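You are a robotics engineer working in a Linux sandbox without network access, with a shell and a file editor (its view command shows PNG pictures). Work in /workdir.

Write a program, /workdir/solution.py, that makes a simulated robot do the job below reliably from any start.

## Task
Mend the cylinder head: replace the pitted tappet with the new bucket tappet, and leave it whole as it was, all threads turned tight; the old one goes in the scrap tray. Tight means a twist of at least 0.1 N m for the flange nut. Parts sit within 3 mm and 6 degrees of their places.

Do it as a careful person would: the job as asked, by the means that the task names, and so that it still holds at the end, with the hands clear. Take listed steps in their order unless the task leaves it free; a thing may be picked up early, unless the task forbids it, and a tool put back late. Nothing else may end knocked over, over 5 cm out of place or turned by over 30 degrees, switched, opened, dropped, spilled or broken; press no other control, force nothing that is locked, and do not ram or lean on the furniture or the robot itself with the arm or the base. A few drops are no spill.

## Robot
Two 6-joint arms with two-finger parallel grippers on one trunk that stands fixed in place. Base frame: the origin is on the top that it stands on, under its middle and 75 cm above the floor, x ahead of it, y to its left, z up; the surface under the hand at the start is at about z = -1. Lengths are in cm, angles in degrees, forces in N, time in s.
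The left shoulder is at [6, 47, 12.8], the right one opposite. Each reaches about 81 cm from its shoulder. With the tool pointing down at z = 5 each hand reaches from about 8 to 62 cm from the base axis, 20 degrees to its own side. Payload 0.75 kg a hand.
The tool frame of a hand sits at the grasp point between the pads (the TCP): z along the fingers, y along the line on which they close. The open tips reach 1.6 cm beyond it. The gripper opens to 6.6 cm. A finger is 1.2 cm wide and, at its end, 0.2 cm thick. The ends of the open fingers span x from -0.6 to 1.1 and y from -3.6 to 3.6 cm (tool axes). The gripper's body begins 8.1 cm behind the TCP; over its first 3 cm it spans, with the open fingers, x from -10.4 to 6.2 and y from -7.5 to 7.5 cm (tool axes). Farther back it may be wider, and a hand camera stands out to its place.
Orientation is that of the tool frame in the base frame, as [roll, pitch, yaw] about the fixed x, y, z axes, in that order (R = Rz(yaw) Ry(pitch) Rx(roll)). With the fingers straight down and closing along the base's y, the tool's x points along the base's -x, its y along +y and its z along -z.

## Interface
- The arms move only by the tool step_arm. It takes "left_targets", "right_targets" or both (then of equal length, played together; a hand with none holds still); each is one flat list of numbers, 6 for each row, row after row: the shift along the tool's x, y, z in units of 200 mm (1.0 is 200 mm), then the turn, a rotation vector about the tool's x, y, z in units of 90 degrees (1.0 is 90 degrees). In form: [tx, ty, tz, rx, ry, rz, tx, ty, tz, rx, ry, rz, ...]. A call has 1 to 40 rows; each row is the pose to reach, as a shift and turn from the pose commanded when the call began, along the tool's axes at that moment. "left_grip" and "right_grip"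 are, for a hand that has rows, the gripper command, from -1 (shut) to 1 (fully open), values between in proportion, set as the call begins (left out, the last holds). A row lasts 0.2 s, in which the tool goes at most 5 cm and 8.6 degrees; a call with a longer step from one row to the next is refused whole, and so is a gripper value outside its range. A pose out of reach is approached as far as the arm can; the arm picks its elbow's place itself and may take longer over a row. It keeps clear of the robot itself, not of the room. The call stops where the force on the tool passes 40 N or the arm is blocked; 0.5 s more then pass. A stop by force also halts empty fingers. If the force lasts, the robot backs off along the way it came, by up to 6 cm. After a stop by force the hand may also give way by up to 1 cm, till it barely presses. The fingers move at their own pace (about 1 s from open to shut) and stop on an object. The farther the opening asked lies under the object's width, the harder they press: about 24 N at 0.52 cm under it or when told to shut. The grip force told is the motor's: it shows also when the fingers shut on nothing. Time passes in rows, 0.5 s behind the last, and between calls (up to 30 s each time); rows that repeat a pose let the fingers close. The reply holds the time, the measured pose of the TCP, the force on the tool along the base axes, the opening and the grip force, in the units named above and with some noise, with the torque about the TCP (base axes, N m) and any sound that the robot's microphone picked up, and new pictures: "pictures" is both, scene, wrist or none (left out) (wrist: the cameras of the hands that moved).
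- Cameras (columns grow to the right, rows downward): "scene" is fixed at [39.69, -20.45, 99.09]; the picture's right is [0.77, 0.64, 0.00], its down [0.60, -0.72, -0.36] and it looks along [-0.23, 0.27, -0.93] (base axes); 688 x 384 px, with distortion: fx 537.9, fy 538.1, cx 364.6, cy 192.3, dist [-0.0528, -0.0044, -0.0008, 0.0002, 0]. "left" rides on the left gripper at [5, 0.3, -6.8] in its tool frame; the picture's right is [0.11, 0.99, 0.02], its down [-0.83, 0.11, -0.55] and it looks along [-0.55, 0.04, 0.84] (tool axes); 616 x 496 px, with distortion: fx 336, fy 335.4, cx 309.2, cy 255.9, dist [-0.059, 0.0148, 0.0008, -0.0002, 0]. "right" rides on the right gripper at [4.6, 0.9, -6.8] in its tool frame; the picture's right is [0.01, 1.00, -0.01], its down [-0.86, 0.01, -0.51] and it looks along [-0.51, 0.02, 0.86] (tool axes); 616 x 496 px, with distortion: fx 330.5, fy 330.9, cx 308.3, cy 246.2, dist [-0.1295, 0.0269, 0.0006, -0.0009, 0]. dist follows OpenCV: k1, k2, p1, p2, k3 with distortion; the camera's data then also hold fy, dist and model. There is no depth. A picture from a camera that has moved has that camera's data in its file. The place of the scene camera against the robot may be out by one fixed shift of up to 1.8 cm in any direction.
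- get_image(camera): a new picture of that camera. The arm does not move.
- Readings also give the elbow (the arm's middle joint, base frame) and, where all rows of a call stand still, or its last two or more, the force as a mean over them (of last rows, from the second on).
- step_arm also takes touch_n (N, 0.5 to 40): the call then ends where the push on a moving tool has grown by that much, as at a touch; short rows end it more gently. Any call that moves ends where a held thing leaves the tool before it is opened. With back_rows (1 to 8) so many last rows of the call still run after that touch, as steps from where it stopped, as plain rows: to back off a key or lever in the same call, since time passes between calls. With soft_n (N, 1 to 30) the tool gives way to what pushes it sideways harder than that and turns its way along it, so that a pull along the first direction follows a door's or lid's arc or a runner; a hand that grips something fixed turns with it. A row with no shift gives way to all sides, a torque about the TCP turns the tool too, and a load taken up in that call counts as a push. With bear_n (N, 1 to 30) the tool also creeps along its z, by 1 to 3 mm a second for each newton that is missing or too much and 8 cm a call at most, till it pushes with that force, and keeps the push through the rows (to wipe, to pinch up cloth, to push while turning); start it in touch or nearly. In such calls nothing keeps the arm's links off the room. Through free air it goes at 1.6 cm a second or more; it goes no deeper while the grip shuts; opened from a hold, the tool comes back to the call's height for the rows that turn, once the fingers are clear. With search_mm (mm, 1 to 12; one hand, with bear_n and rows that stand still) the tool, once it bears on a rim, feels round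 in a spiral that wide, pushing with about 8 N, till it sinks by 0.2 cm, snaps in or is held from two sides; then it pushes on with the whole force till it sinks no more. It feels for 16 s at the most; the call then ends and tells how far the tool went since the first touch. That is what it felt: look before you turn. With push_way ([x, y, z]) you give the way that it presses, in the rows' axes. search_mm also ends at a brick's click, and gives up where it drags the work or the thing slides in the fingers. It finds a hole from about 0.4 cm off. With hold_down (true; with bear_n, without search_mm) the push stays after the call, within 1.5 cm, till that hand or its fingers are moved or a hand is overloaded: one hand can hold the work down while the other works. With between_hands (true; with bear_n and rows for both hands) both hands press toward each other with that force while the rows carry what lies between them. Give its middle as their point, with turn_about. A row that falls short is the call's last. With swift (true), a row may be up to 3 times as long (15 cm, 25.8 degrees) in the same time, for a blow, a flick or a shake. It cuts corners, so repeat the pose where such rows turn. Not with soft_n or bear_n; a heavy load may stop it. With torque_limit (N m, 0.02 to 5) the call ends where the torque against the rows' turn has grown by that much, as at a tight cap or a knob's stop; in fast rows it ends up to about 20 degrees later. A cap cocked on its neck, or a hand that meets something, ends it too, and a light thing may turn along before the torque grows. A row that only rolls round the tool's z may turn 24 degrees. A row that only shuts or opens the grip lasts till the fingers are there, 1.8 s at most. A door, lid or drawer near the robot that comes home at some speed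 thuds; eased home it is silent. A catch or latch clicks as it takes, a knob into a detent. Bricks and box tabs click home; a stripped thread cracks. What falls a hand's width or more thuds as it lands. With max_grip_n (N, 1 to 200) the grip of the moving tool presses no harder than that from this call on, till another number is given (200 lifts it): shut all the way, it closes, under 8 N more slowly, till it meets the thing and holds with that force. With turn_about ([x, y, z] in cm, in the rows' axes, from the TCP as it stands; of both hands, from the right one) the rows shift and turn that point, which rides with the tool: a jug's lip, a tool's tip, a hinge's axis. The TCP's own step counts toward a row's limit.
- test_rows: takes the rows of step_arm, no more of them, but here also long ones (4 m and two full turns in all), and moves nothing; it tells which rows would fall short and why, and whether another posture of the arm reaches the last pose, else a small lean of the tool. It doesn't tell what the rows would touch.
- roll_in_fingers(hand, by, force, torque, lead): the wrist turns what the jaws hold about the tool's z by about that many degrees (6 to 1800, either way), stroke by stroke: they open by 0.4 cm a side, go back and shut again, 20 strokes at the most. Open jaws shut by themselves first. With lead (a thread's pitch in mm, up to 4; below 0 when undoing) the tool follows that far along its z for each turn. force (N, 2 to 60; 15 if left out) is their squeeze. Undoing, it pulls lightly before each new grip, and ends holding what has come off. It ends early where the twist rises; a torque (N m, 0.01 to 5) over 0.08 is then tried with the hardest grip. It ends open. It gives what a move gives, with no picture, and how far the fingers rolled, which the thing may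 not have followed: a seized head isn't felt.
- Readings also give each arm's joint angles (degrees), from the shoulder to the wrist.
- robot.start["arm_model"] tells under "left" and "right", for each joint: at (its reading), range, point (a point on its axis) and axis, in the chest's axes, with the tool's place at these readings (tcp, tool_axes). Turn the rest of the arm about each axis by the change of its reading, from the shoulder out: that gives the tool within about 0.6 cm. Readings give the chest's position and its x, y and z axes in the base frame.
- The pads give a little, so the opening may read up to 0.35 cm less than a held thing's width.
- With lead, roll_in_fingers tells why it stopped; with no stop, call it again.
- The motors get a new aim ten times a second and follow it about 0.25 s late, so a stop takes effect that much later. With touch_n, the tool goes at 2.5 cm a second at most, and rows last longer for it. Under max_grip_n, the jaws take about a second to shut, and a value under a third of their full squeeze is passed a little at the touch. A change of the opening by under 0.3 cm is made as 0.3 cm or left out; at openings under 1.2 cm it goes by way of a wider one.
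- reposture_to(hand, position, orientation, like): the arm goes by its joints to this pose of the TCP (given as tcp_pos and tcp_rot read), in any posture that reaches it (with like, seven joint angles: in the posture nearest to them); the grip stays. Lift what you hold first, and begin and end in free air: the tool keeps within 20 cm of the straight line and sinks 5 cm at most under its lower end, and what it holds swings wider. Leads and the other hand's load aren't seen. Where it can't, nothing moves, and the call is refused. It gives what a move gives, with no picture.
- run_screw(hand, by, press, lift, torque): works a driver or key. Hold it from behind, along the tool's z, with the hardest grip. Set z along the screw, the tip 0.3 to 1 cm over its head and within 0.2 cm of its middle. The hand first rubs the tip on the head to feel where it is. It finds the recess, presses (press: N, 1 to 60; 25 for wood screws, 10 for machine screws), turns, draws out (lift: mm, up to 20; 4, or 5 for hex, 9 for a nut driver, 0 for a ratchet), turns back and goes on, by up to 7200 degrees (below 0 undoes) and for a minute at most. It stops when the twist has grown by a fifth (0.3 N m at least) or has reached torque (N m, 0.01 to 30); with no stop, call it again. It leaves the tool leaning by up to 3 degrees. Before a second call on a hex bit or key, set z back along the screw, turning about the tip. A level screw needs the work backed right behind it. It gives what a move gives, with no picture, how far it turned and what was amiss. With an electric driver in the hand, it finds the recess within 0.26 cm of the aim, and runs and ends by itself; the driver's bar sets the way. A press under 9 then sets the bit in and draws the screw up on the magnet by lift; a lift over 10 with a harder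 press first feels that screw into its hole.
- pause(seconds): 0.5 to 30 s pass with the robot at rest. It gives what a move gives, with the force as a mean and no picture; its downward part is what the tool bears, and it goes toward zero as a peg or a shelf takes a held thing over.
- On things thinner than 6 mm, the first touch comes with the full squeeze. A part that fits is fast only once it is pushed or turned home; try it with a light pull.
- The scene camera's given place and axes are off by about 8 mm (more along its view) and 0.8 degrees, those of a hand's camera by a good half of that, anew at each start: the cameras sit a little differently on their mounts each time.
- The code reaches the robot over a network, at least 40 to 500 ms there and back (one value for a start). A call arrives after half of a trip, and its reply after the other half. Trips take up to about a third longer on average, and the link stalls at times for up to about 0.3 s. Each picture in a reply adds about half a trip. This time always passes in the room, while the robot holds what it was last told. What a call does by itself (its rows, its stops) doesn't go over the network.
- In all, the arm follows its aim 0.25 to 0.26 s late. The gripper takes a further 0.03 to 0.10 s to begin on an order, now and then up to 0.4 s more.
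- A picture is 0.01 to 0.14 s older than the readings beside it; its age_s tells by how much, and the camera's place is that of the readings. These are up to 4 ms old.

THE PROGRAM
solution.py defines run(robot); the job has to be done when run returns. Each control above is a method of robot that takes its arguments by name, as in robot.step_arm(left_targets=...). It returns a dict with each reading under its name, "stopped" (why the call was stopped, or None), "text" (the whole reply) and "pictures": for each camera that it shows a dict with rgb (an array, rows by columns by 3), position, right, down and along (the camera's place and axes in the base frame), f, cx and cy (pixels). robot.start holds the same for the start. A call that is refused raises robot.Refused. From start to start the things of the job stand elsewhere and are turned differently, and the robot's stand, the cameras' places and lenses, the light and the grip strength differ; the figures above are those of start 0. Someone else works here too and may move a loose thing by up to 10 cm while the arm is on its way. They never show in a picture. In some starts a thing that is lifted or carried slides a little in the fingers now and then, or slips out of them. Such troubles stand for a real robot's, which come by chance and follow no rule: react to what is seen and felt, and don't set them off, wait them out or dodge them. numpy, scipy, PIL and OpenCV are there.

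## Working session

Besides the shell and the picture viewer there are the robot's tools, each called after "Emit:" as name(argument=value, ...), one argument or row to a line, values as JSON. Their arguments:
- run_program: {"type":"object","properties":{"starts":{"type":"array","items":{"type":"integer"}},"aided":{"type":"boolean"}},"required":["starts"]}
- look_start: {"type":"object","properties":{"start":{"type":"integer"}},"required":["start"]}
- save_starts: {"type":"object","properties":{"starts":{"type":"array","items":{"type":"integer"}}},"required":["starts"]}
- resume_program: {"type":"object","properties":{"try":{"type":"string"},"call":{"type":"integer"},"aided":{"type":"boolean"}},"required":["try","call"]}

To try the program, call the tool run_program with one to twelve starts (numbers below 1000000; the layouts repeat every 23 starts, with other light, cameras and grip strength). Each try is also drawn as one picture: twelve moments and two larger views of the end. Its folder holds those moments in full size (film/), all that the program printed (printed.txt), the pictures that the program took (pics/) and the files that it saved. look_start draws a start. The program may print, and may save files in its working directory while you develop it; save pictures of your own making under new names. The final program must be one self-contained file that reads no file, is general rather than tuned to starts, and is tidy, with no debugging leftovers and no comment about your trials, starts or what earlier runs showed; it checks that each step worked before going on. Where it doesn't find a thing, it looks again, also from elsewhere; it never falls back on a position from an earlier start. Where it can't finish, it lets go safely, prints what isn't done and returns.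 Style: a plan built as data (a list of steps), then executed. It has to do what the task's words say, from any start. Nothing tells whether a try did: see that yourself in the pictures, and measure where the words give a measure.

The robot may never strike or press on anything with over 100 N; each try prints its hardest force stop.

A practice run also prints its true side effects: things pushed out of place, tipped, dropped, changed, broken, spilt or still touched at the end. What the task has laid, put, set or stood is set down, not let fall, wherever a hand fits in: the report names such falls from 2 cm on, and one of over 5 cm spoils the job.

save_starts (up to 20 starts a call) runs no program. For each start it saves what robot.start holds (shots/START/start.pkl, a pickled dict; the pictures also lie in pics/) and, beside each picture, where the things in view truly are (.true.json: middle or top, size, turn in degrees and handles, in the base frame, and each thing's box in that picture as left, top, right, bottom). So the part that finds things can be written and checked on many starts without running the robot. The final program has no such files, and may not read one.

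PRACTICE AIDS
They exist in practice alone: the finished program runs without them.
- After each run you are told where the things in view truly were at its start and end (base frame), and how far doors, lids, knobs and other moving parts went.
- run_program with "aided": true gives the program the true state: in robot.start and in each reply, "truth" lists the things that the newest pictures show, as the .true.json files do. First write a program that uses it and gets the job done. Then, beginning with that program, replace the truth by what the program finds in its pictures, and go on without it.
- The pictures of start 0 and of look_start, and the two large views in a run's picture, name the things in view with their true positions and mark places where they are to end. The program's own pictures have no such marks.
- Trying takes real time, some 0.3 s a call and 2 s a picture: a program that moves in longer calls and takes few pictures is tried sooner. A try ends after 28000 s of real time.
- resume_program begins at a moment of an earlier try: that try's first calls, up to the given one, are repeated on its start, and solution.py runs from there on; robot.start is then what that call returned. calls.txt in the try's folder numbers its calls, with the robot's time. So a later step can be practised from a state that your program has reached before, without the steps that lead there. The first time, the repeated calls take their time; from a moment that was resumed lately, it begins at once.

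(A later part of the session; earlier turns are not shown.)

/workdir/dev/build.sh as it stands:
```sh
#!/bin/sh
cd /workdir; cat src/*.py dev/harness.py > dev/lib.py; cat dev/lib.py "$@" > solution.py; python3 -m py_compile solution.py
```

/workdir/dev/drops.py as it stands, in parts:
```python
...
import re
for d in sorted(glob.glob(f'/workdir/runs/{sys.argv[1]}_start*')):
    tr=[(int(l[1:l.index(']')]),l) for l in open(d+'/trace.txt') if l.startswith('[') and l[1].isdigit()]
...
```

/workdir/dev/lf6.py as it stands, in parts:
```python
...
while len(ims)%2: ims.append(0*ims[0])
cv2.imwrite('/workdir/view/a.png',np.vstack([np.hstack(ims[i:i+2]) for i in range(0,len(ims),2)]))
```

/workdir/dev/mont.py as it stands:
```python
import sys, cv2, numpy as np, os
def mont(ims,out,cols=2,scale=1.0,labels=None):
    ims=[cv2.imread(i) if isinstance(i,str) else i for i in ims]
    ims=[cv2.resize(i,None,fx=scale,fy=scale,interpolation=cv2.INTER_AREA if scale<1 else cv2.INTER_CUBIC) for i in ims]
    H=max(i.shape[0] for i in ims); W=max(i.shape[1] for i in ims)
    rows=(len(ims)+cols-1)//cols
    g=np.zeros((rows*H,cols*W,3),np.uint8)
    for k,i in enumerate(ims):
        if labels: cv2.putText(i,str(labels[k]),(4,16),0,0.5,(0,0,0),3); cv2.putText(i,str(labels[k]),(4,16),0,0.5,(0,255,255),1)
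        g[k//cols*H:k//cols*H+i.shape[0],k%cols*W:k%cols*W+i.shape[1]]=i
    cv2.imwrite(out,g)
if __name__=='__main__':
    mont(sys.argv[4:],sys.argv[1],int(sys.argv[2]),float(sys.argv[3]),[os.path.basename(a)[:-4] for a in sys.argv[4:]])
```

Emit:
run_program(
  starts=[116,117,118,119,120,121,122,123,124,125,126,127],
)

```text
start 116: the program ran to its end; ended at 2276 s after 909 calls; force stops 0; side effects: none; picture: runs/038_start116/film.png
truly, at the start (base frame, cm): bucket tappet middle [16.7, 4.3, 9.0], turned -97.0 degrees; bucket tappet middle [15.7, -4.2, 9.0], turned -97.0 degrees; bucket tappet middle [14.7, -12.7, 9.0], turned -97.0 degrees; bucket tappet middle [16.8, -25.3, 1.2], turned 155.0 degrees; camshaft middle [15.7, -4.5, 12.0], turned -97.0 degrees; cam bearing cap middle [16.0, -1.8, 12.7], turned -97.0 degrees; cam bearing cap middle [15.0, -10.3, 12.7], turned -97.0 degrees; flange nut middle [13.9, -1.5, 14.3], turned 148.0 degrees; flange nut middle [18.1, -2.0, 14.5], turned -166.0 degrees; flange nut middle [12.8, -10.1, 14.3], turned -97.0 degrees; flange nut middle [17.1, -10.6, 14.3], turned -97.0 degrees; pitted tappet middle [14.2, -16.4, 9.0], turned -97.0 degrees; scrap tray top [0.7, -25.6, 0.3], turned 59.0 degrees; camshaft rest middle [7.3, 28.7, 2.1], turned -97.0 degrees; cylinder head leaflet middle [43.4, -3.5, 13.2], turned -95.0 degrees; red scrap tray middle [0.7, -25.6, 1.1], turned -121.0 degrees
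truly, at the end (base frame, cm): bucket tappet middle [16.7, 4.3, 9.0], turned -97.0 degrees; bucket tappet middle [16.3, 0.6, 9.0], turned -97.0 degrees; bucket tappet middle [15.7, -4.2, 9.0], turned -97.0 degrees; bucket tappet middle [15.3, -7.9, 9.0], turned -97.0 degrees; bucket tappet middle [14.7, -12.7, 9.0], turned -97.0 degrees; bucket tappet middle [14.3, -16.4, 9.0], turned 163.0 degrees; camshaft middle [15.7, -4.5, 12.0], turned -97.0 degrees; cam bearing cap middle [16.0, -1.8, 12.7], turned -97.0 degrees; cam bearing cap middle [14.9, -10.3, 12.7], turned -97.0 degrees; flange nut middle [13.9, -1.5, 14.3], turned -12.0 degrees; flange nut middle [18.1, -2.0, 14.3], turned -133.0 degrees; flange nut middle [12.8, -10.1, 14.3], turned -132.0 degrees; flange nut middle [17.1, -10.6, 14.3], turned -13.0 degrees; pitted tappet middle [0.6, -25.5, 1.6], turned 9.0 degrees; scrap tray top [0.7, -25.6, 0.3], turned 59.0 degrees; camshaft rest middle [7.3, 28.7, 2.1], turned -97.0 degrees
While trying to put the first bearing cap back: the first bearing cap does not sit in its place.
While trying to put the first bearing cap back: the fingers did not close on the first bearing cap.
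While trying to screw the third nut on: the third nut is no longer where it was.
The head is mended.

start 117: the program ran to its end; ended at 2097 s after 894 calls; force stops 0; side effects: none; picture: runs/038_start117/film.png
truly, at the start (base frame, cm): bucket tappet middle [1.6, -30.1, 0.6], turned -175.0 degrees; camshaft middle [15.7, -1.9, 10.8], turned -83.0 degrees; cam bearing cap middle [15.4, 0.7, 11.5], turned -83.0 degrees; cam bearing cap middle [16.4, -7.4, 11.5], turned -83.0 degrees; flange nut middle [13.4, 0.5, 13.0], turned -83.0 degrees; flange nut middle [17.4, 0.9, 13.0], turned -83.0 degrees; flange nut middle [14.3, -7.7, 13.0], turned 134.0 degrees; flange nut middle [18.4, -7.2, 13.2], turned -141.0 degrees; scrap tray top [21.6, -29.4, -0.2], turned 13.0 degrees; red scrap tray middle [21.6, -29.4, 0.6], turned -167.0 degrees
truly, at the end (base frame, cm): 
While trying to fit the new tappet in place of the pitted tappet: the new tappet has turned in the fingers.
The head is mended.

start 118: the program ran to its end; ended at 2133 s after 810 calls; force stops 1, the hardest at 42 N; side effects: none; picture: runs/038_start118/film.png
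truly, at the start (base frame, cm): bucket tappet middle [16.2, 3.9, 8.3], turned -98.0 degrees; bucket tappet middle [15.7, 0.1, 8.3], turned -98.0 degrees; bucket tappet middle [15.1, -4.9, 8.3], turned -98.0 degrees; bucket tappet middle [14.6, -8.6, 8.3], turned -98.0 degrees; bucket tappet middle [-8.1, -35.3, 0.3], turned 86.0 degrees; bucket tappet middle [13.4, -17.3, 8.3], turned -98.0 degrees; camshaft middle [15.0, -5.2, 11.4], turned -98.0 degrees; cam bearing cap middle [15.4, -2.4, 12.1], turned -98.0 degrees; cam bearing cap middle [14.3, -11.1, 12.1], turned -98.0 degrees; flange nut middle [13.2, -2.1, 13.7], turned 127.0 degrees; flange nut middle [17.6, -2.7, 13.7], turned -98.0 degrees; flange nut middle [12.1, -10.8, 13.7], turned 79.0 degrees; flange nut middle [16.4, -11.4, 13.8], turned -71.0 degrees; pitted tappet middle [13.9, -13.6, 8.3], turned -98.0 degrees; scrap tray top [16.2, -29.4, -0.6], turned -107.0 degrees; red scrap tray middle [16.2, -29.4, 0.2], turned 73.0 degrees
truly, at the end (base frame, cm): bucket tappet middle [16.2, 3.9, 8.3], turned -98.0 degrees; bucket tappet middle [15.7, 0.1, 8.3], turned -98.0 degrees; bucket tappet middle [15.1, -4.9, 8.3], turned -98.0 degrees; bucket tappet middle [14.6, -8.6, 8.3], turned -98.0 degrees; bucket tappet middle [13.9, -13.5, 8.3], turned -102.0 degrees; bucket tappet middle [13.4, -17.3, 8.3], turned -98.0 degrees; camshaft middle [15.1, -5.1, 11.4], turned -98.0 degrees; cam bearing cap middle [15.4, -2.4, 12.1], turned -98.0 degrees; cam bearing cap middle [14.3, -11.1, 12.1], turned -98.0 degrees; flange nut middle [13.2, -2.1, 13.7], turned -104.0 degrees; flange nut middle [17.6, -2.7, 13.7], turned -47.0 degrees; flange nut middle [12.1, -10.8, 13.7], turned 15.0 degrees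; flange nut middle [16.4, -11.4, 13.7], turned -48.0 degrees; pitted tappet middle [16.2, -29.7, 0.7], turned 6.0 degrees; scrap tray top [16.2, -29.4, -0.6], turned -107.0 degrees; red scrap tray middle [16.2, -29.4, 0.2], turned 73.0 degrees
While trying to fit the new tappet in place of the pitted tappet: the right hand does not get where it should.
The head is mended.

start 119: the program ran to its end; ended at 2022 s after 794 calls; force stops 0; side effects: none; picture: runs/038_start119/film.png
truly, at the start (base frame, cm): bucket tappet middle [16.8, 4.0, 9.0], turned -87.0 degrees; bucket tappet middle [17.0, 0.3, 9.0], turned -87.0 degrees; bucket tappet middle [17.3, -4.5, 9.0], turned -87.0 degrees; bucket tappet middle [2.1, -27.5, 1.2], turned 150.0 degrees; bucket tappet middle [17.9, -13.1, 9.0], turned -87.0 degrees; bucket tappet middle [18.1, -16.8, 9.0], turned -87.0 degrees; camshaft middle [17.4, -4.8, 11.9], turned -87.0 degrees; cam bearing cap middle [17.2, -2.1, 12.7], turned -87.0 degrees; cam bearing cap middle [17.7, -10.7, 12.7], turned -87.0 degrees; flange nut middle [15.0, -2.2, 14.4], turned 92.0 degrees; flange nut middle [19.3, -2.0, 14.3], turned -143.0 degrees; flange nut middle [15.6, -10.8, 14.4], turned 113.0 degrees; flange nut middle [19.8, -10.5, 14.4], turned -109.0 degrees; pitted tappet middle [17.6, -8.2, 9.0], turned -87.0 degrees; scrap tray top [21.2, -31.4, 0.3], turned 29.0 degrees; red scrap tray middle [21.2, -31.4, 1.2], turned -151.0 degrees
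truly, at the end (base frame, cm): bucket tappet middle [16.8, 4.0, 9.0], turned -87.0 degrees; bucket tappet middle [17.0, 0.3, 9.0], turned -87.0 degrees; bucket tappet middle [17.3, -4.5, 9.0], turned -87.0 degrees; bucket tappet middle [17.6, -8.2, 9.0], turned -142.0 degrees; bucket tappet middle [17.9, -13.1, 9.0], turned -87.0 degrees; bucket tappet middle [18.1, -16.8, 9.0], turned -87.0 degrees; camshaft middle [17.3, -4.8, 11.9], turned -87.0 degrees; cam bearing cap middle [17.2, -2.0, 12.7], turned -87.0 degrees; cam bearing cap middle [17.7, -10.7, 12.7], turned -87.0 degrees; flange nut middle [15.0, -2.2, 14.2], turned -55.0 degrees; flange nut middle [19.3, -2.0, 14.2], turned -57.0 degrees; flange nut middle [15.6, -10.8, 14.2], turned -53.0 degrees; flange nut middle [19.8, -10.5, 14.2], turned -56.0 degrees; pitted tappet middle [21.3, -31.1, 1.6], turned 159.0 degrees; scrap tray top [21.3, -31.2, 0.3], turned 29.0 degrees; red scrap tray middle [21.3, -31.2, 1.2], turned -151.0 degrees
The head is mended.

start 120: the program ran to its end; ended at 1754 s after 753 calls; force stops 0; side effects: none; picture: runs/038_start120/film.png
truly, at the start (base frame, cm): bucket tappet middle [14.9, 6.4, 8.6], turned -87.0 degrees; bucket tappet middle [15.1, 2.7, 8.6], turned -87.0 degrees; bucket tappet middle [15.6, -5.8, 8.6], turned -87.0 degrees; bucket tappet middle [5.5, -27.7, 0.8], turned -157.0 degrees; camshaft middle [15.4, -2.5, 11.5], turned -87.0 degrees; cam bearing cap middle [15.3, 0.3, 12.2], turned -87.0 degrees; cam bearing cap middle [15.8, -8.3, 12.2], turned -87.0 degrees; flange nut middle [13.1, 0.1, 13.8], turned -126.0 degrees; flange nut middle [17.4, 0.4, 13.7], turned -87.0 degrees; flange nut middle [13.6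, -8.4, 13.8], turned 18.0 degrees; flange nut middle [17.9, -8.1, 13.9], turned 76.0 degrees; pitted tappet middle [15.9, -10.7, 8.6], turned -87.0 degrees; scrap tray top [17.6, -30.4, -0.1], turned 90.0 degrees; red scrap tray middle [17.6, -30.4, 0.7], turned -90.0 degrees; cylinder head leaflet middle [41.0, -4.2, 11.9], turned -83.0 degrees
truly, at the end (base frame, cm): bucket tappet middle [14.9, 6.4, 8.6], turned -87.0 degrees; bucket tappet middle [15.1, 2.7, 8.6], turned -87.0 degrees; bucket tappet middle [15.4, -2.2, 8.6], turned -87.0 degrees; bucket tappet middle [15.6, -5.8, 8.6], turned -87.0 degrees; bucket tappet middle [15.9, -10.7, 8.6], turned 81.0 degrees; bucket tappet middle [16.1, -14.4, 8.6], turned -87.0 degrees; camshaft middle [15.4, -2.4, 11.5], turned -87.0 degrees; cam bearing cap middle [15.2, 0.2, 12.2], turned -87.0 degrees; cam bearing cap middle [15.7, -8.3, 12.2], turned -87.0 degrees; flange nut middle [13.1, 0.1, 13.7], turned 71.0 degrees; flange nut middle [17.4, 0.4, 13.7], turned 67.0 degrees; flange nut middle [13.6, -8.4, 13.7], turned -173.0 degrees; flange nut middle [17.9, -8.1, 13.7], turned 4.0 degrees; pitted tappet middle [17.6, -30.8, 1.2], turned 10.0 degrees; scrap tray top [17.6, -30.4, -0.1], turned 90.0 degrees; red scrap tray middle [17.6, -30.4, 0.7], turned -90.0 degrees
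While trying to fit the new tappet in place of the pitted tappet: the new tappet slipped out of the fingers.
The head is mended.

start 121: the program ran to its end; ended at 2218 s after 947 calls; force stops 0; side effects: none; picture: runs/038_start121/film.png
truly, at the start (base frame, cm): 
truly, at the end (base frame, cm): 
While trying to take the third nut off and lay it aside: the fingers came off the third nut.
While trying to put the first bearing cap back: the first bearing cap slipped out of the fingers.
While trying to screw the second nut on: the second nut slipped out of the fingers.
The head is mended.

start 122: the program ran to its end; ended at 1677 s after 773 calls; force stops 0; side effects: none; picture: runs/038_start122/film.png
truly, at the start (base frame, cm): bucket tappet middle [15.2, -11.5, 8.2], turned 98.0 degrees; bucket tappet middle [14.7, -8.0, 8.2], turned 98.0 degrees; bucket tappet middle [14.1, -3.4, 8.2], turned 98.0 degrees; bucket tappet middle [13.6, 0.1, 8.2], turned 98.0 degrees; bucket tappet middle [27.9, -1.0, 0.8], turned -153.0 degrees; camshaft middle [14.0, -3.1, 11.0], turned 98.0 degrees; cam bearing cap middle [14.4, -5.7, 11.7], turned 98.0 degrees; cam bearing cap middle [13.3, 2.4, 11.7], turned 98.0 degrees; flange nut middle [16.4, -5.4, 13.3], turned -180.0 degrees; flange nut middle [12.4, -6.0, 13.2], turned 98.0 degrees; flange nut middle [15.3, 2.7, 13.2], turned 98.0 degrees; flange nut middle [11.2, 2.2, 13.3], turned 16.0 degrees; pitted tappet middle [12.9, 4.8, 8.2], turned 98.0 degrees; scrap tray top [8.5, 24.7, -0.1], turned 86.0 degrees; red scrap tray middle [8.5, 24.7, 0.8], turned -94.0 degrees; camshaft rest middle [34.1, -34.0, 1.6], turned 99.0 degrees
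truly, at the end (base frame, cm): bucket tappet middle [15.2, -11.5, 8.2], turned 98.0 degrees; bucket tappet middle [14.7, -8.0, 8.2], turned 98.0 degrees; bucket tappet middle [13.6, 0.1, 8.2], turned 98.0 degrees; bucket tappet middle [12.9, 4.8, 8.2], turned -177.0 degrees; camshaft middle [14.0, -3.1, 11.0], turned 98.0 degrees; cam bearing cap middle [14.4, -5.7, 11.7], turned 98.0 degrees; cam bearing cap middle [13.3, 2.5, 11.7], turned 99.0 degrees; flange nut middle [16.4, -5.4, 13.2], turned -111.0 degrees; flange nut middle [12.4, -6.0, 13.2], turned -53.0 degrees; flange nut middle [15.3, 2.7, 13.2], turned -171.0 degrees; flange nut middle [11.2, 2.2, 13.2], turned -111.0 degrees; pitted tappet middle [8.4, 24.6, 1.2], turned 101.0 degrees; scrap tray top [8.5, 24.5, -0.1], turned 86.0 degrees; camshaft rest middle [34.1, -34.0, 1.6], turned 99.0 degrees; red scrap tray middle [8.5, 24.5, 0.8], turned -94.0 degrees
The head is mended.

start 123: the program ran to its end; ended at 1863 s after 719 calls; force stops 0; side effects: none; picture: runs/038_start123/film.png
truly, at the start (base frame, cm): bucket tappet middle [16.2, -1.7, 9.0], turned 85.0 degrees; bucket tappet middle [24.2, -2.1, 1.1], turned 38.0 degrees; camshaft middle [15.9, -5.2, 12.0], turned 85.0 degrees; cam bearing cap middle [15.7, -8.0, 12.8], turned 85.0 degrees; cam bearing cap middle [16.4, 0.7, 12.8], turned 85.0 degrees; flange nut middle [13.5, -7.8, 14.3], turned 85.0 degrees; flange nut middle [18.6, 0.6, 14.5], turned -55.0 degrees; flange nut middle [14.2, 0.9, 14.4], turned -37.0 degrees; pitted tappet middle [16.6, 3.2, 9.0], turned 85.0 degrees; scrap tray top [28.7, 19.0, 0.2], turned 22.0 degrees; red scrap tray middle [28.7, 19.0, 1.0], turned -158.0 degrees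; camshaft rest middle [29.8, -29.0, 1.8], turned 98.0 degrees
truly, at the end (base frame, cm): bucket tappet middle [15.2, -14.2, 9.0], turned 85.0 degrees; bucket tappet middle [15.5, -10.5, 9.0], turned 85.0 degrees; bucket tappet middle [16.2, -1.7, 9.0], turned 85.0 degrees; bucket tappet middle [16.6, 3.2, 9.0], turned 104.0 degrees; camshaft middle [15.9, -5.1, 12.0], turned 85.0 degrees; cam bearing cap middle [15.7, -7.9, 12.8], turned 85.0 degrees; cam bearing cap middle [16.4, 0.7, 12.8], turned 85.0 degrees; flange nut middle [17.9, -8.2, 14.3], turned 158.0 degrees; flange nut middle [13.5, -7.8, 14.3], turned -24.0 degrees; flange nut middle [18.6, 0.6, 14.3], turned -82.0 degrees; flange nut middle [14.2, 0.9, 14.3], turned 157.0 degrees; pitted tappet middle [28.5, 18.8, 1.5], turned 18.0 degrees; scrap tray top [28.7, 19.0, 0.2], turned 22.0 degrees; camshaft rest middle [29.8, -29.0, 1.8], turned 98.0 degrees; red scrap tray middle [28.7, 19.0, 1.0], turned -158.0 degrees
The head is mended.

start 124: the program ran to its end; ended at 2110 s after 958 calls; force stops 0; side effects: none; picture: runs/038_start124/film.png
truly, at the start (base frame, cm): bucket tappet middle [14.1, 5.8, 8.5], turned -84.0 degrees; bucket tappet middle [14.4, 2.2, 8.5], turned -84.0 degrees; bucket tappet middle [6.4, -29.6, 0.9], turned 144.0 degrees; bucket tappet middle [15.3, -6.2, 8.5], turned -84.0 degrees; bucket tappet middle [15.8, -11.0, 8.5], turned -84.0 degrees; camshaft middle [15.0, -2.9, 11.4], turned -84.0 degrees; cam bearing cap middle [14.7, -0.2, 12.2], turned -84.0 degrees; cam bearing cap middle [15.6, -8.6, 12.2], turned -84.0 degrees; flange nut middle [12.6, -0.4, 13.9], turned -144.0 degrees; flange nut middle [16.8, 0.0, 13.9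], turned -126.0 degrees; flange nut middle [13.5, -8.8, 13.9], turned -80.0 degrees; flange nut middle [17.7, -8.4, 13.8], turned 100.0 degrees; scrap tray top [21.2, -29.4, 0.0], turned -148.0 degrees; red scrap tray middle [21.2, -29.4, 0.8], turned 32.0 degrees; cylinder head leaflet middle [42.9, 3.4, 13.9], turned -76.0 degrees
truly, at the end (base frame, cm): bucket tappet middle [14.1, 5.8, 8.5], turned -84.0 degrees; bucket tappet middle [14.4, 2.2, 8.5], turned -84.0 degrees; bucket tappet middle [15.0, -2.5, 8.6], turned 25.0 degrees; bucket tappet middle [15.3, -6.2, 8.5], turned -84.0 degrees; bucket tappet middle [15.8, -11.0, 8.5], turned -84.0 degrees; camshaft middle [15.0, -2.8, 11.4], turned -84.0 degrees; cam bearing cap middle [14.7, -0.3, 12.2], turned -84.0 degrees; cam bearing cap middle [15.6, -8.6, 12.2], turned -84.0 degrees; flange nut middle [12.6, -0.4, 13.6], turned 15.0 degrees; flange nut middle [16.8, 0.0, 13.6], turned -105.0 degrees; flange nut middle [13.5, -8.8, 13.6], turned 72.0 degrees; flange nut middle [17.7, -8.4, 13.6], turned -45.0 degrees; pitted tappet middle [21.6, -29.2, 1.3], turned -155.0 degrees; scrap tray top [21.2, -29.4, 0.0], turned -148.0 degrees; red scrap tray middle [21.2, -29.4, 0.8], turned 32.0 degrees; camshaft rest middle [-2.4, 26.1, 1.7], turned -76.0 degrees
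While trying to fit the new tappet in place of the pitted tappet: the new tappet slipped out of the fingers.
The head is mended.

start 125: the program ran to its end; ended at 1805 s after 787 calls; force stops 0; side effects: none; picture: runs/038_start125/film.png
truly, at the start (base frame, cm): bucket tappet middle [5.8, -20.1, 0.8], turned 156.0 degrees; bucket tappet middle [14.5, 0.2, 8.5], turned -87.0 degrees; bucket tappet middle [14.9, -8.3, 8.5], turned -87.0 degrees; bucket tappet middle [15.2, -13.1, 8.5], turned -87.0 degrees; camshaft middle [14.7, -5.0, 11.4], turned -87.0 degrees; cam bearing cap middle [14.6, -2.3, 12.2], turned -87.0 degrees; cam bearing cap middle [15.0, -10.7, 12.2], turned -87.0 degrees; flange nut middle [12.5, -2.4, 13.7], turned -87.0 degrees; flange nut middle [16.7, -2.1, 13.7], turned 15.0 degrees; flange nut middle [12.9, -10.8, 13.9], turned -125.0 degrees; flange nut middle [17.2, -10.6, 13.9], turned -130.0 degrees; pitted tappet middle [14.3, 3.8, 8.5], turned -87.0 degrees; scrap tray top [17.6, -28.3, -0.1], turned 39.0 degrees; red scrap tray middle [17.6, -28.3, 0.7], turned -141.0 degrees; cylinder head leaflet middle [44.1, -13.9, 13.5], turned -95.0 degrees
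truly, at the end (base frame, cm): bucket tappet middle [14.3, 3.8, 8.5], turned 89.0 degrees; bucket tappet middle [14.5, 0.2, 8.5], turned -87.0 degrees; bucket tappet middle [14.9, -8.3, 8.5], turned -87.0 degrees; bucket tappet middle [15.2, -13.1, 8.5], turned -87.0 degrees; bucket tappet middle [15.4, -16.8, 8.5], turned -87.0 degrees; camshaft middle [14.7, -4.8, 11.4], turned -87.0 degrees; cam bearing cap middle [14.6, -2.3, 12.2], turned -87.0 degrees; cam bearing cap middle [15.0, -10.7, 12.2], turned -87.0 degrees; flange nut middle [12.5, -2.4, 13.7], turned -59.0 degrees; flange nut middle [16.7, -2.1, 13.7], turned -119.0 degrees; flange nut middle [12.9, -10.8, 13.7], turned -18.0 degrees; flange nut middle [17.2, -10.6, 13.7], turned 0.0 degrees; pitted tappet middle [17.6, -27.9, 1.2], turned -15.0 degrees; scrap tray top [17.7, -28.2, -0.1], turned 39.0 degrees; red scrap tray middle [17.7, -28.2, 0.7], turned -141.0 degrees; cylinder head leaflet middle [44.1, -13.9, 13.5], turned -95.0 degrees
The head is mended.

start 126: the program ran to its end; ended at 2328 s after 987 calls; force stops 0; side effects: none; picture: runs/038_start126/film.png
truly, at the start (base frame, cm): 
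truly, at the end (base frame, cm): 
While trying to take the first bearing cap off and lay it aside: the first bearing cap slipped out of the fingers.
While trying to take the camshaft off and lay it aside: the camshaft slipped out of the fingers.
While trying to fit the new tappet in place of the pitted tappet: the new tappet slipped out of the fingers.
While trying to fit the new tappet in place of the pitted tappet: the new tappet stands upside down.
While trying to put the first bearing cap back: the first bearing cap is no longer where it was.
While trying to put the first bearing cap back: the first bearing cap does not sit in its place.
The head is mended.

start 127: the program ran to its end; ended at 2005 s after 774 calls; force stops 0; side effects: none; picture: runs/038_start127/film.png
truly, at the start (base frame, cm): bucket tappet middle [15.6, -11.0, 9.0], turned 102.0 degrees; bucket tappet middle [14.8, -7.3, 9.0], turned 102.0 degrees; bucket tappet middle [13.0, 1.2, 9.0], turned 102.0 degrees; bucket tappet middle [24.2, 0.3, 1.0], turned 62.0 degrees; bucket tappet middle [11.1, 9.8, 9.0], turned 102.0 degrees; camshaft middle [13.7, -2.2, 12.0], turned 102.0 degrees; cam bearing cap middle [14.3, -4.9, 12.8], turned 102.0 degrees; cam bearing cap middle [12.5, 3.7, 12.8], turned 102.0 degrees; flange nut middle [16.4, -4.4, 14.4], turned -3.0 degrees; flange nut middle [12.2, -5.3, 14.3], turned -133.0 degrees; flange nut middle [14.6, 4.1, 14.4], turned -14.0 degrees; flange nut middle [10.3, 3.2, 14.3], turned 102.0 degrees; scrap tray top [6.2, 27.1, 0.1], turned -98.0 degrees; camshaft rest middle [33.2, -30.7, 1.7], turned 68.0 degrees; red scrap tray middle [6.2, 27.1, 1.0], turned 82.0 degrees
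truly, at the end (base frame, cm): bucket tappet middle [15.6, -11.0, 9.0], turned 102.0 degrees; bucket tappet middle [14.8, -7.3, 9.0], turned 102.0 degrees; bucket tappet middle [13.0, 1.2, 9.0], turned 102.0 degrees; bucket tappet middle [11.1, 9.8, 9.0], turned 102.0 degrees; camshaft middle [13.7, -2.1, 12.0], turned 102.0 degrees; cam bearing cap middle [14.3, -4.9, 12.7], turned 102.0 degrees; cam bearing cap middle [12.5, 3.6, 12.7], turned 102.0 degrees; flange nut middle [16.4, -4.4, 14.3], turned -80.0 degrees; flange nut middle [12.2, -5.3, 14.3], turned 161.0 degrees; flange nut middle [14.6, 4.1, 14.3], turned 162.0 degrees; flange nut middle [10.3, 3.2, 14.3], turned 161.0 degrees; pitted tappet middle [6.5, 26.8, 1.4], turned -130.0 degrees; scrap tray top [6.4, 26.7, 0.1], turned -98.0 degrees; camshaft rest middle [33.2, -30.7, 1.7], turned 68.0 degrees; red scrap tray middle [6.4, 26.7, 1.0], turned 82.0 degrees
The head is mended.
```

```bash
cd /workdir; ls runs/038_start126 runs/038_start126/film; ls runs/038_start126/pics | tail -3; cat dev/pics.sh; grep -n -i "stop" runs/038_start118/calls.txt | head; sed -n 1,3p runs/038_start118/calls.txt | cut -c1-300
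```

```text
runs/038_start126:
calls.txt
film
film.png
pics
printed.txt
solution.py

runs/038_start126/film:
00_0s.png
01_56s.png
02_143s.png
03_223s.png
04_351s.png
05_545s.png
06_837s.png
07_1043s.png
08_1293s.png
09_1594s.png
10_1962s.png
11_2328s.png
930_left.png
932_left.json
932_left.png
#!/bin/sh
# pics.sh RUN_startK from to cols scale  (index in the order taken) -> view/a.png
cd /workdir; python3 dev/mont.py view/a.png $4 $5 $(ls runs/$1/pics/*.png | grep -v /000_ | sort -t/ -k4 -n | sed -n "$2,$3p")
1 1.8 s step_arm
2 4.2 s step_arm
3 6.5 s step_arm
```

View /workdir/runs/038_start126/film.png

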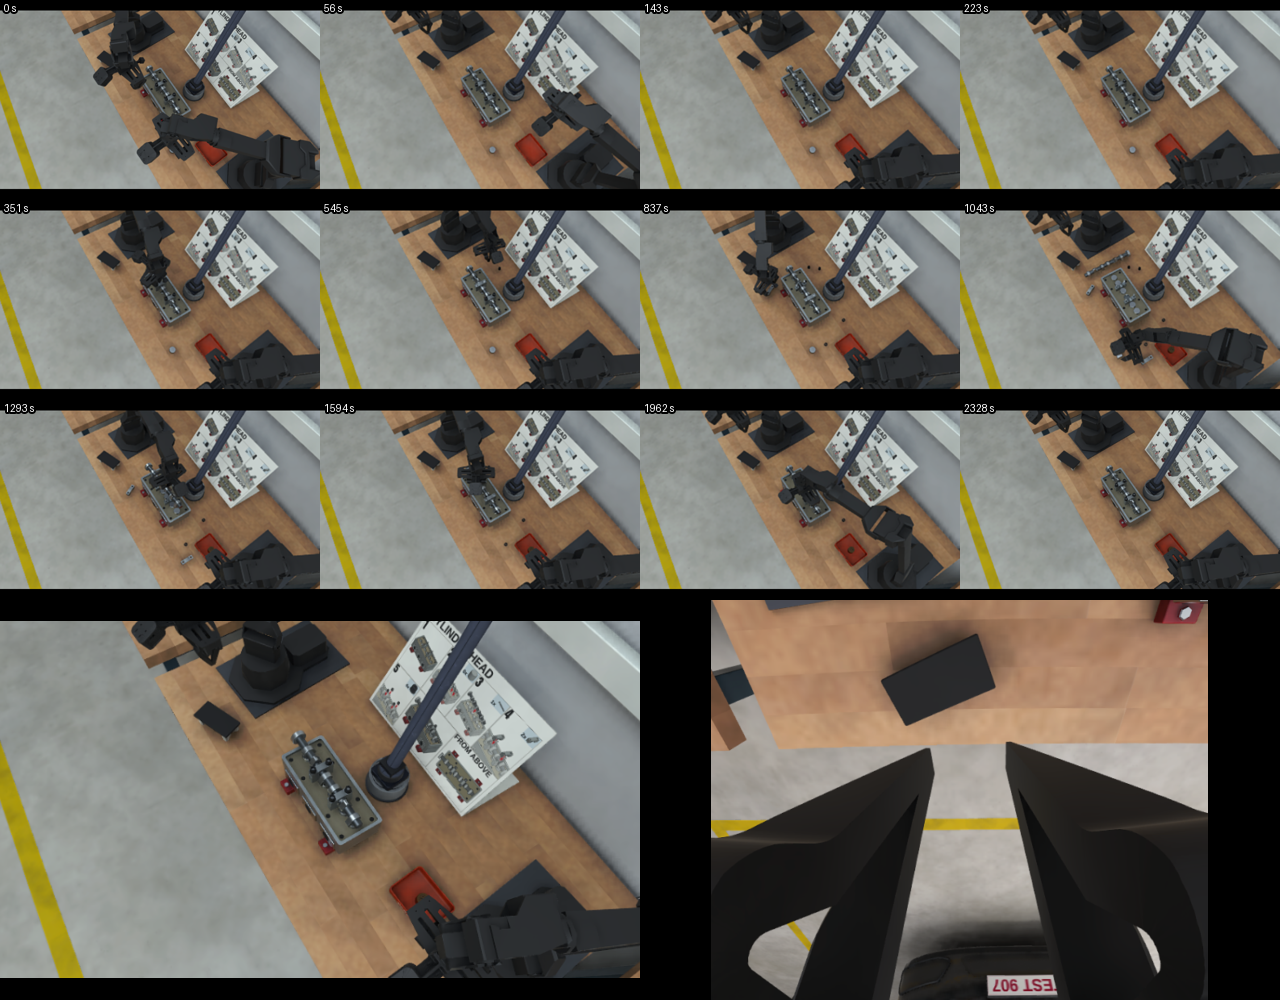

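```bash
cd /workdir; cat > dev/diff.py <<'E'
# diff.py RUN : start (red) / end (cyan) overlay of the film frames -> view/a.png
import cv2,glob,sys,numpy as np
ims=[]
for d in sorted(glob.glob(f'/workdir/runs/{sys.argv[1]}_start*'),key=lambda s:int(s.split('start')[1])):
    F=sorted(glob.glob(d+'/film/*.png')); a,b=cv2.imread(F[0],0),cv2.imread(F[-1],0)
    im=cv2.resize(np.dstack([b,b,a]),(500,280),interpolation=cv2.INTER_AREA); cv2.putText(im,d.split('start')[1],(5,22),0,.7,(0,255,255),2); ims.append(im)
while len(ims)%3: ims.append(0*ims[0])
cv2.imwrite('/workdir/view/a.png',np.vstack([np.hstack(ims[i:i+3]) for i in range(0,len(ims),3)]))
E
python3 dev/diff.py 038; python3 dev/mont.py view/b.png 4 0.6 $(for k in 117 121 126; do ls runs/038_start$k/pics/*.png | grep -v /000_ | sort -t/ -k4 -n > /tmp/l.txt; sed -n 9p /tmp/l.txt; tail -9 /tmp/l.txt | sed -n '2p;6p;8p'; done)
```

```text
(no output)
```

View /workdir/view/a.png

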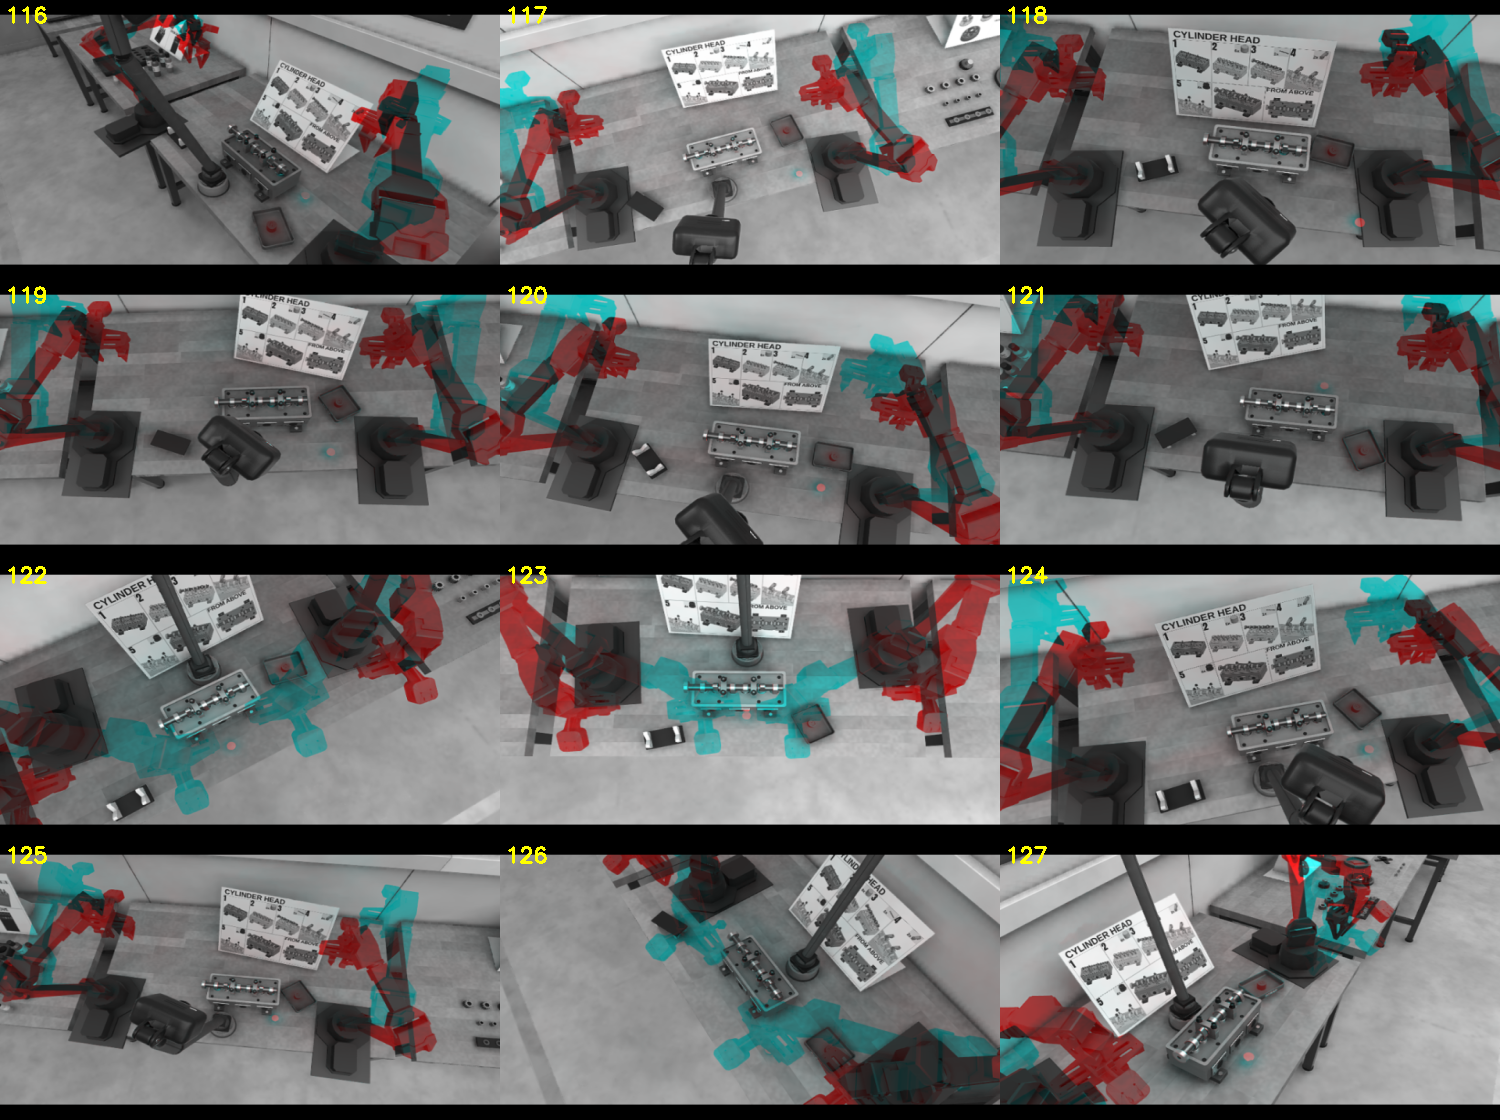

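View /workdir/view/b.png

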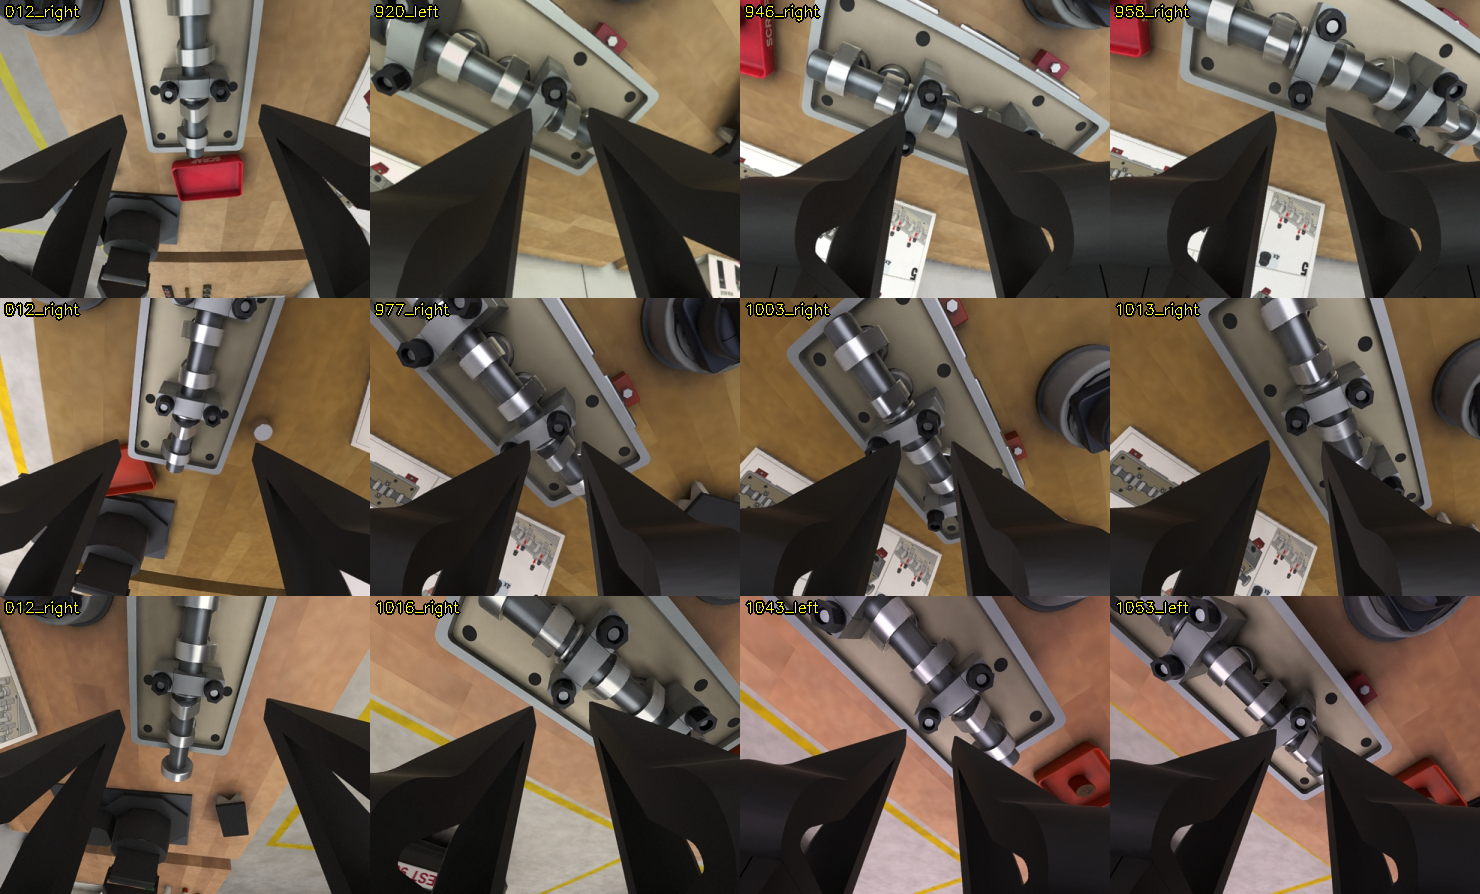

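```bash
cd /workdir; cp solution.py final_v7.py
sh dev/build.sh
```

```text
(no output)
```

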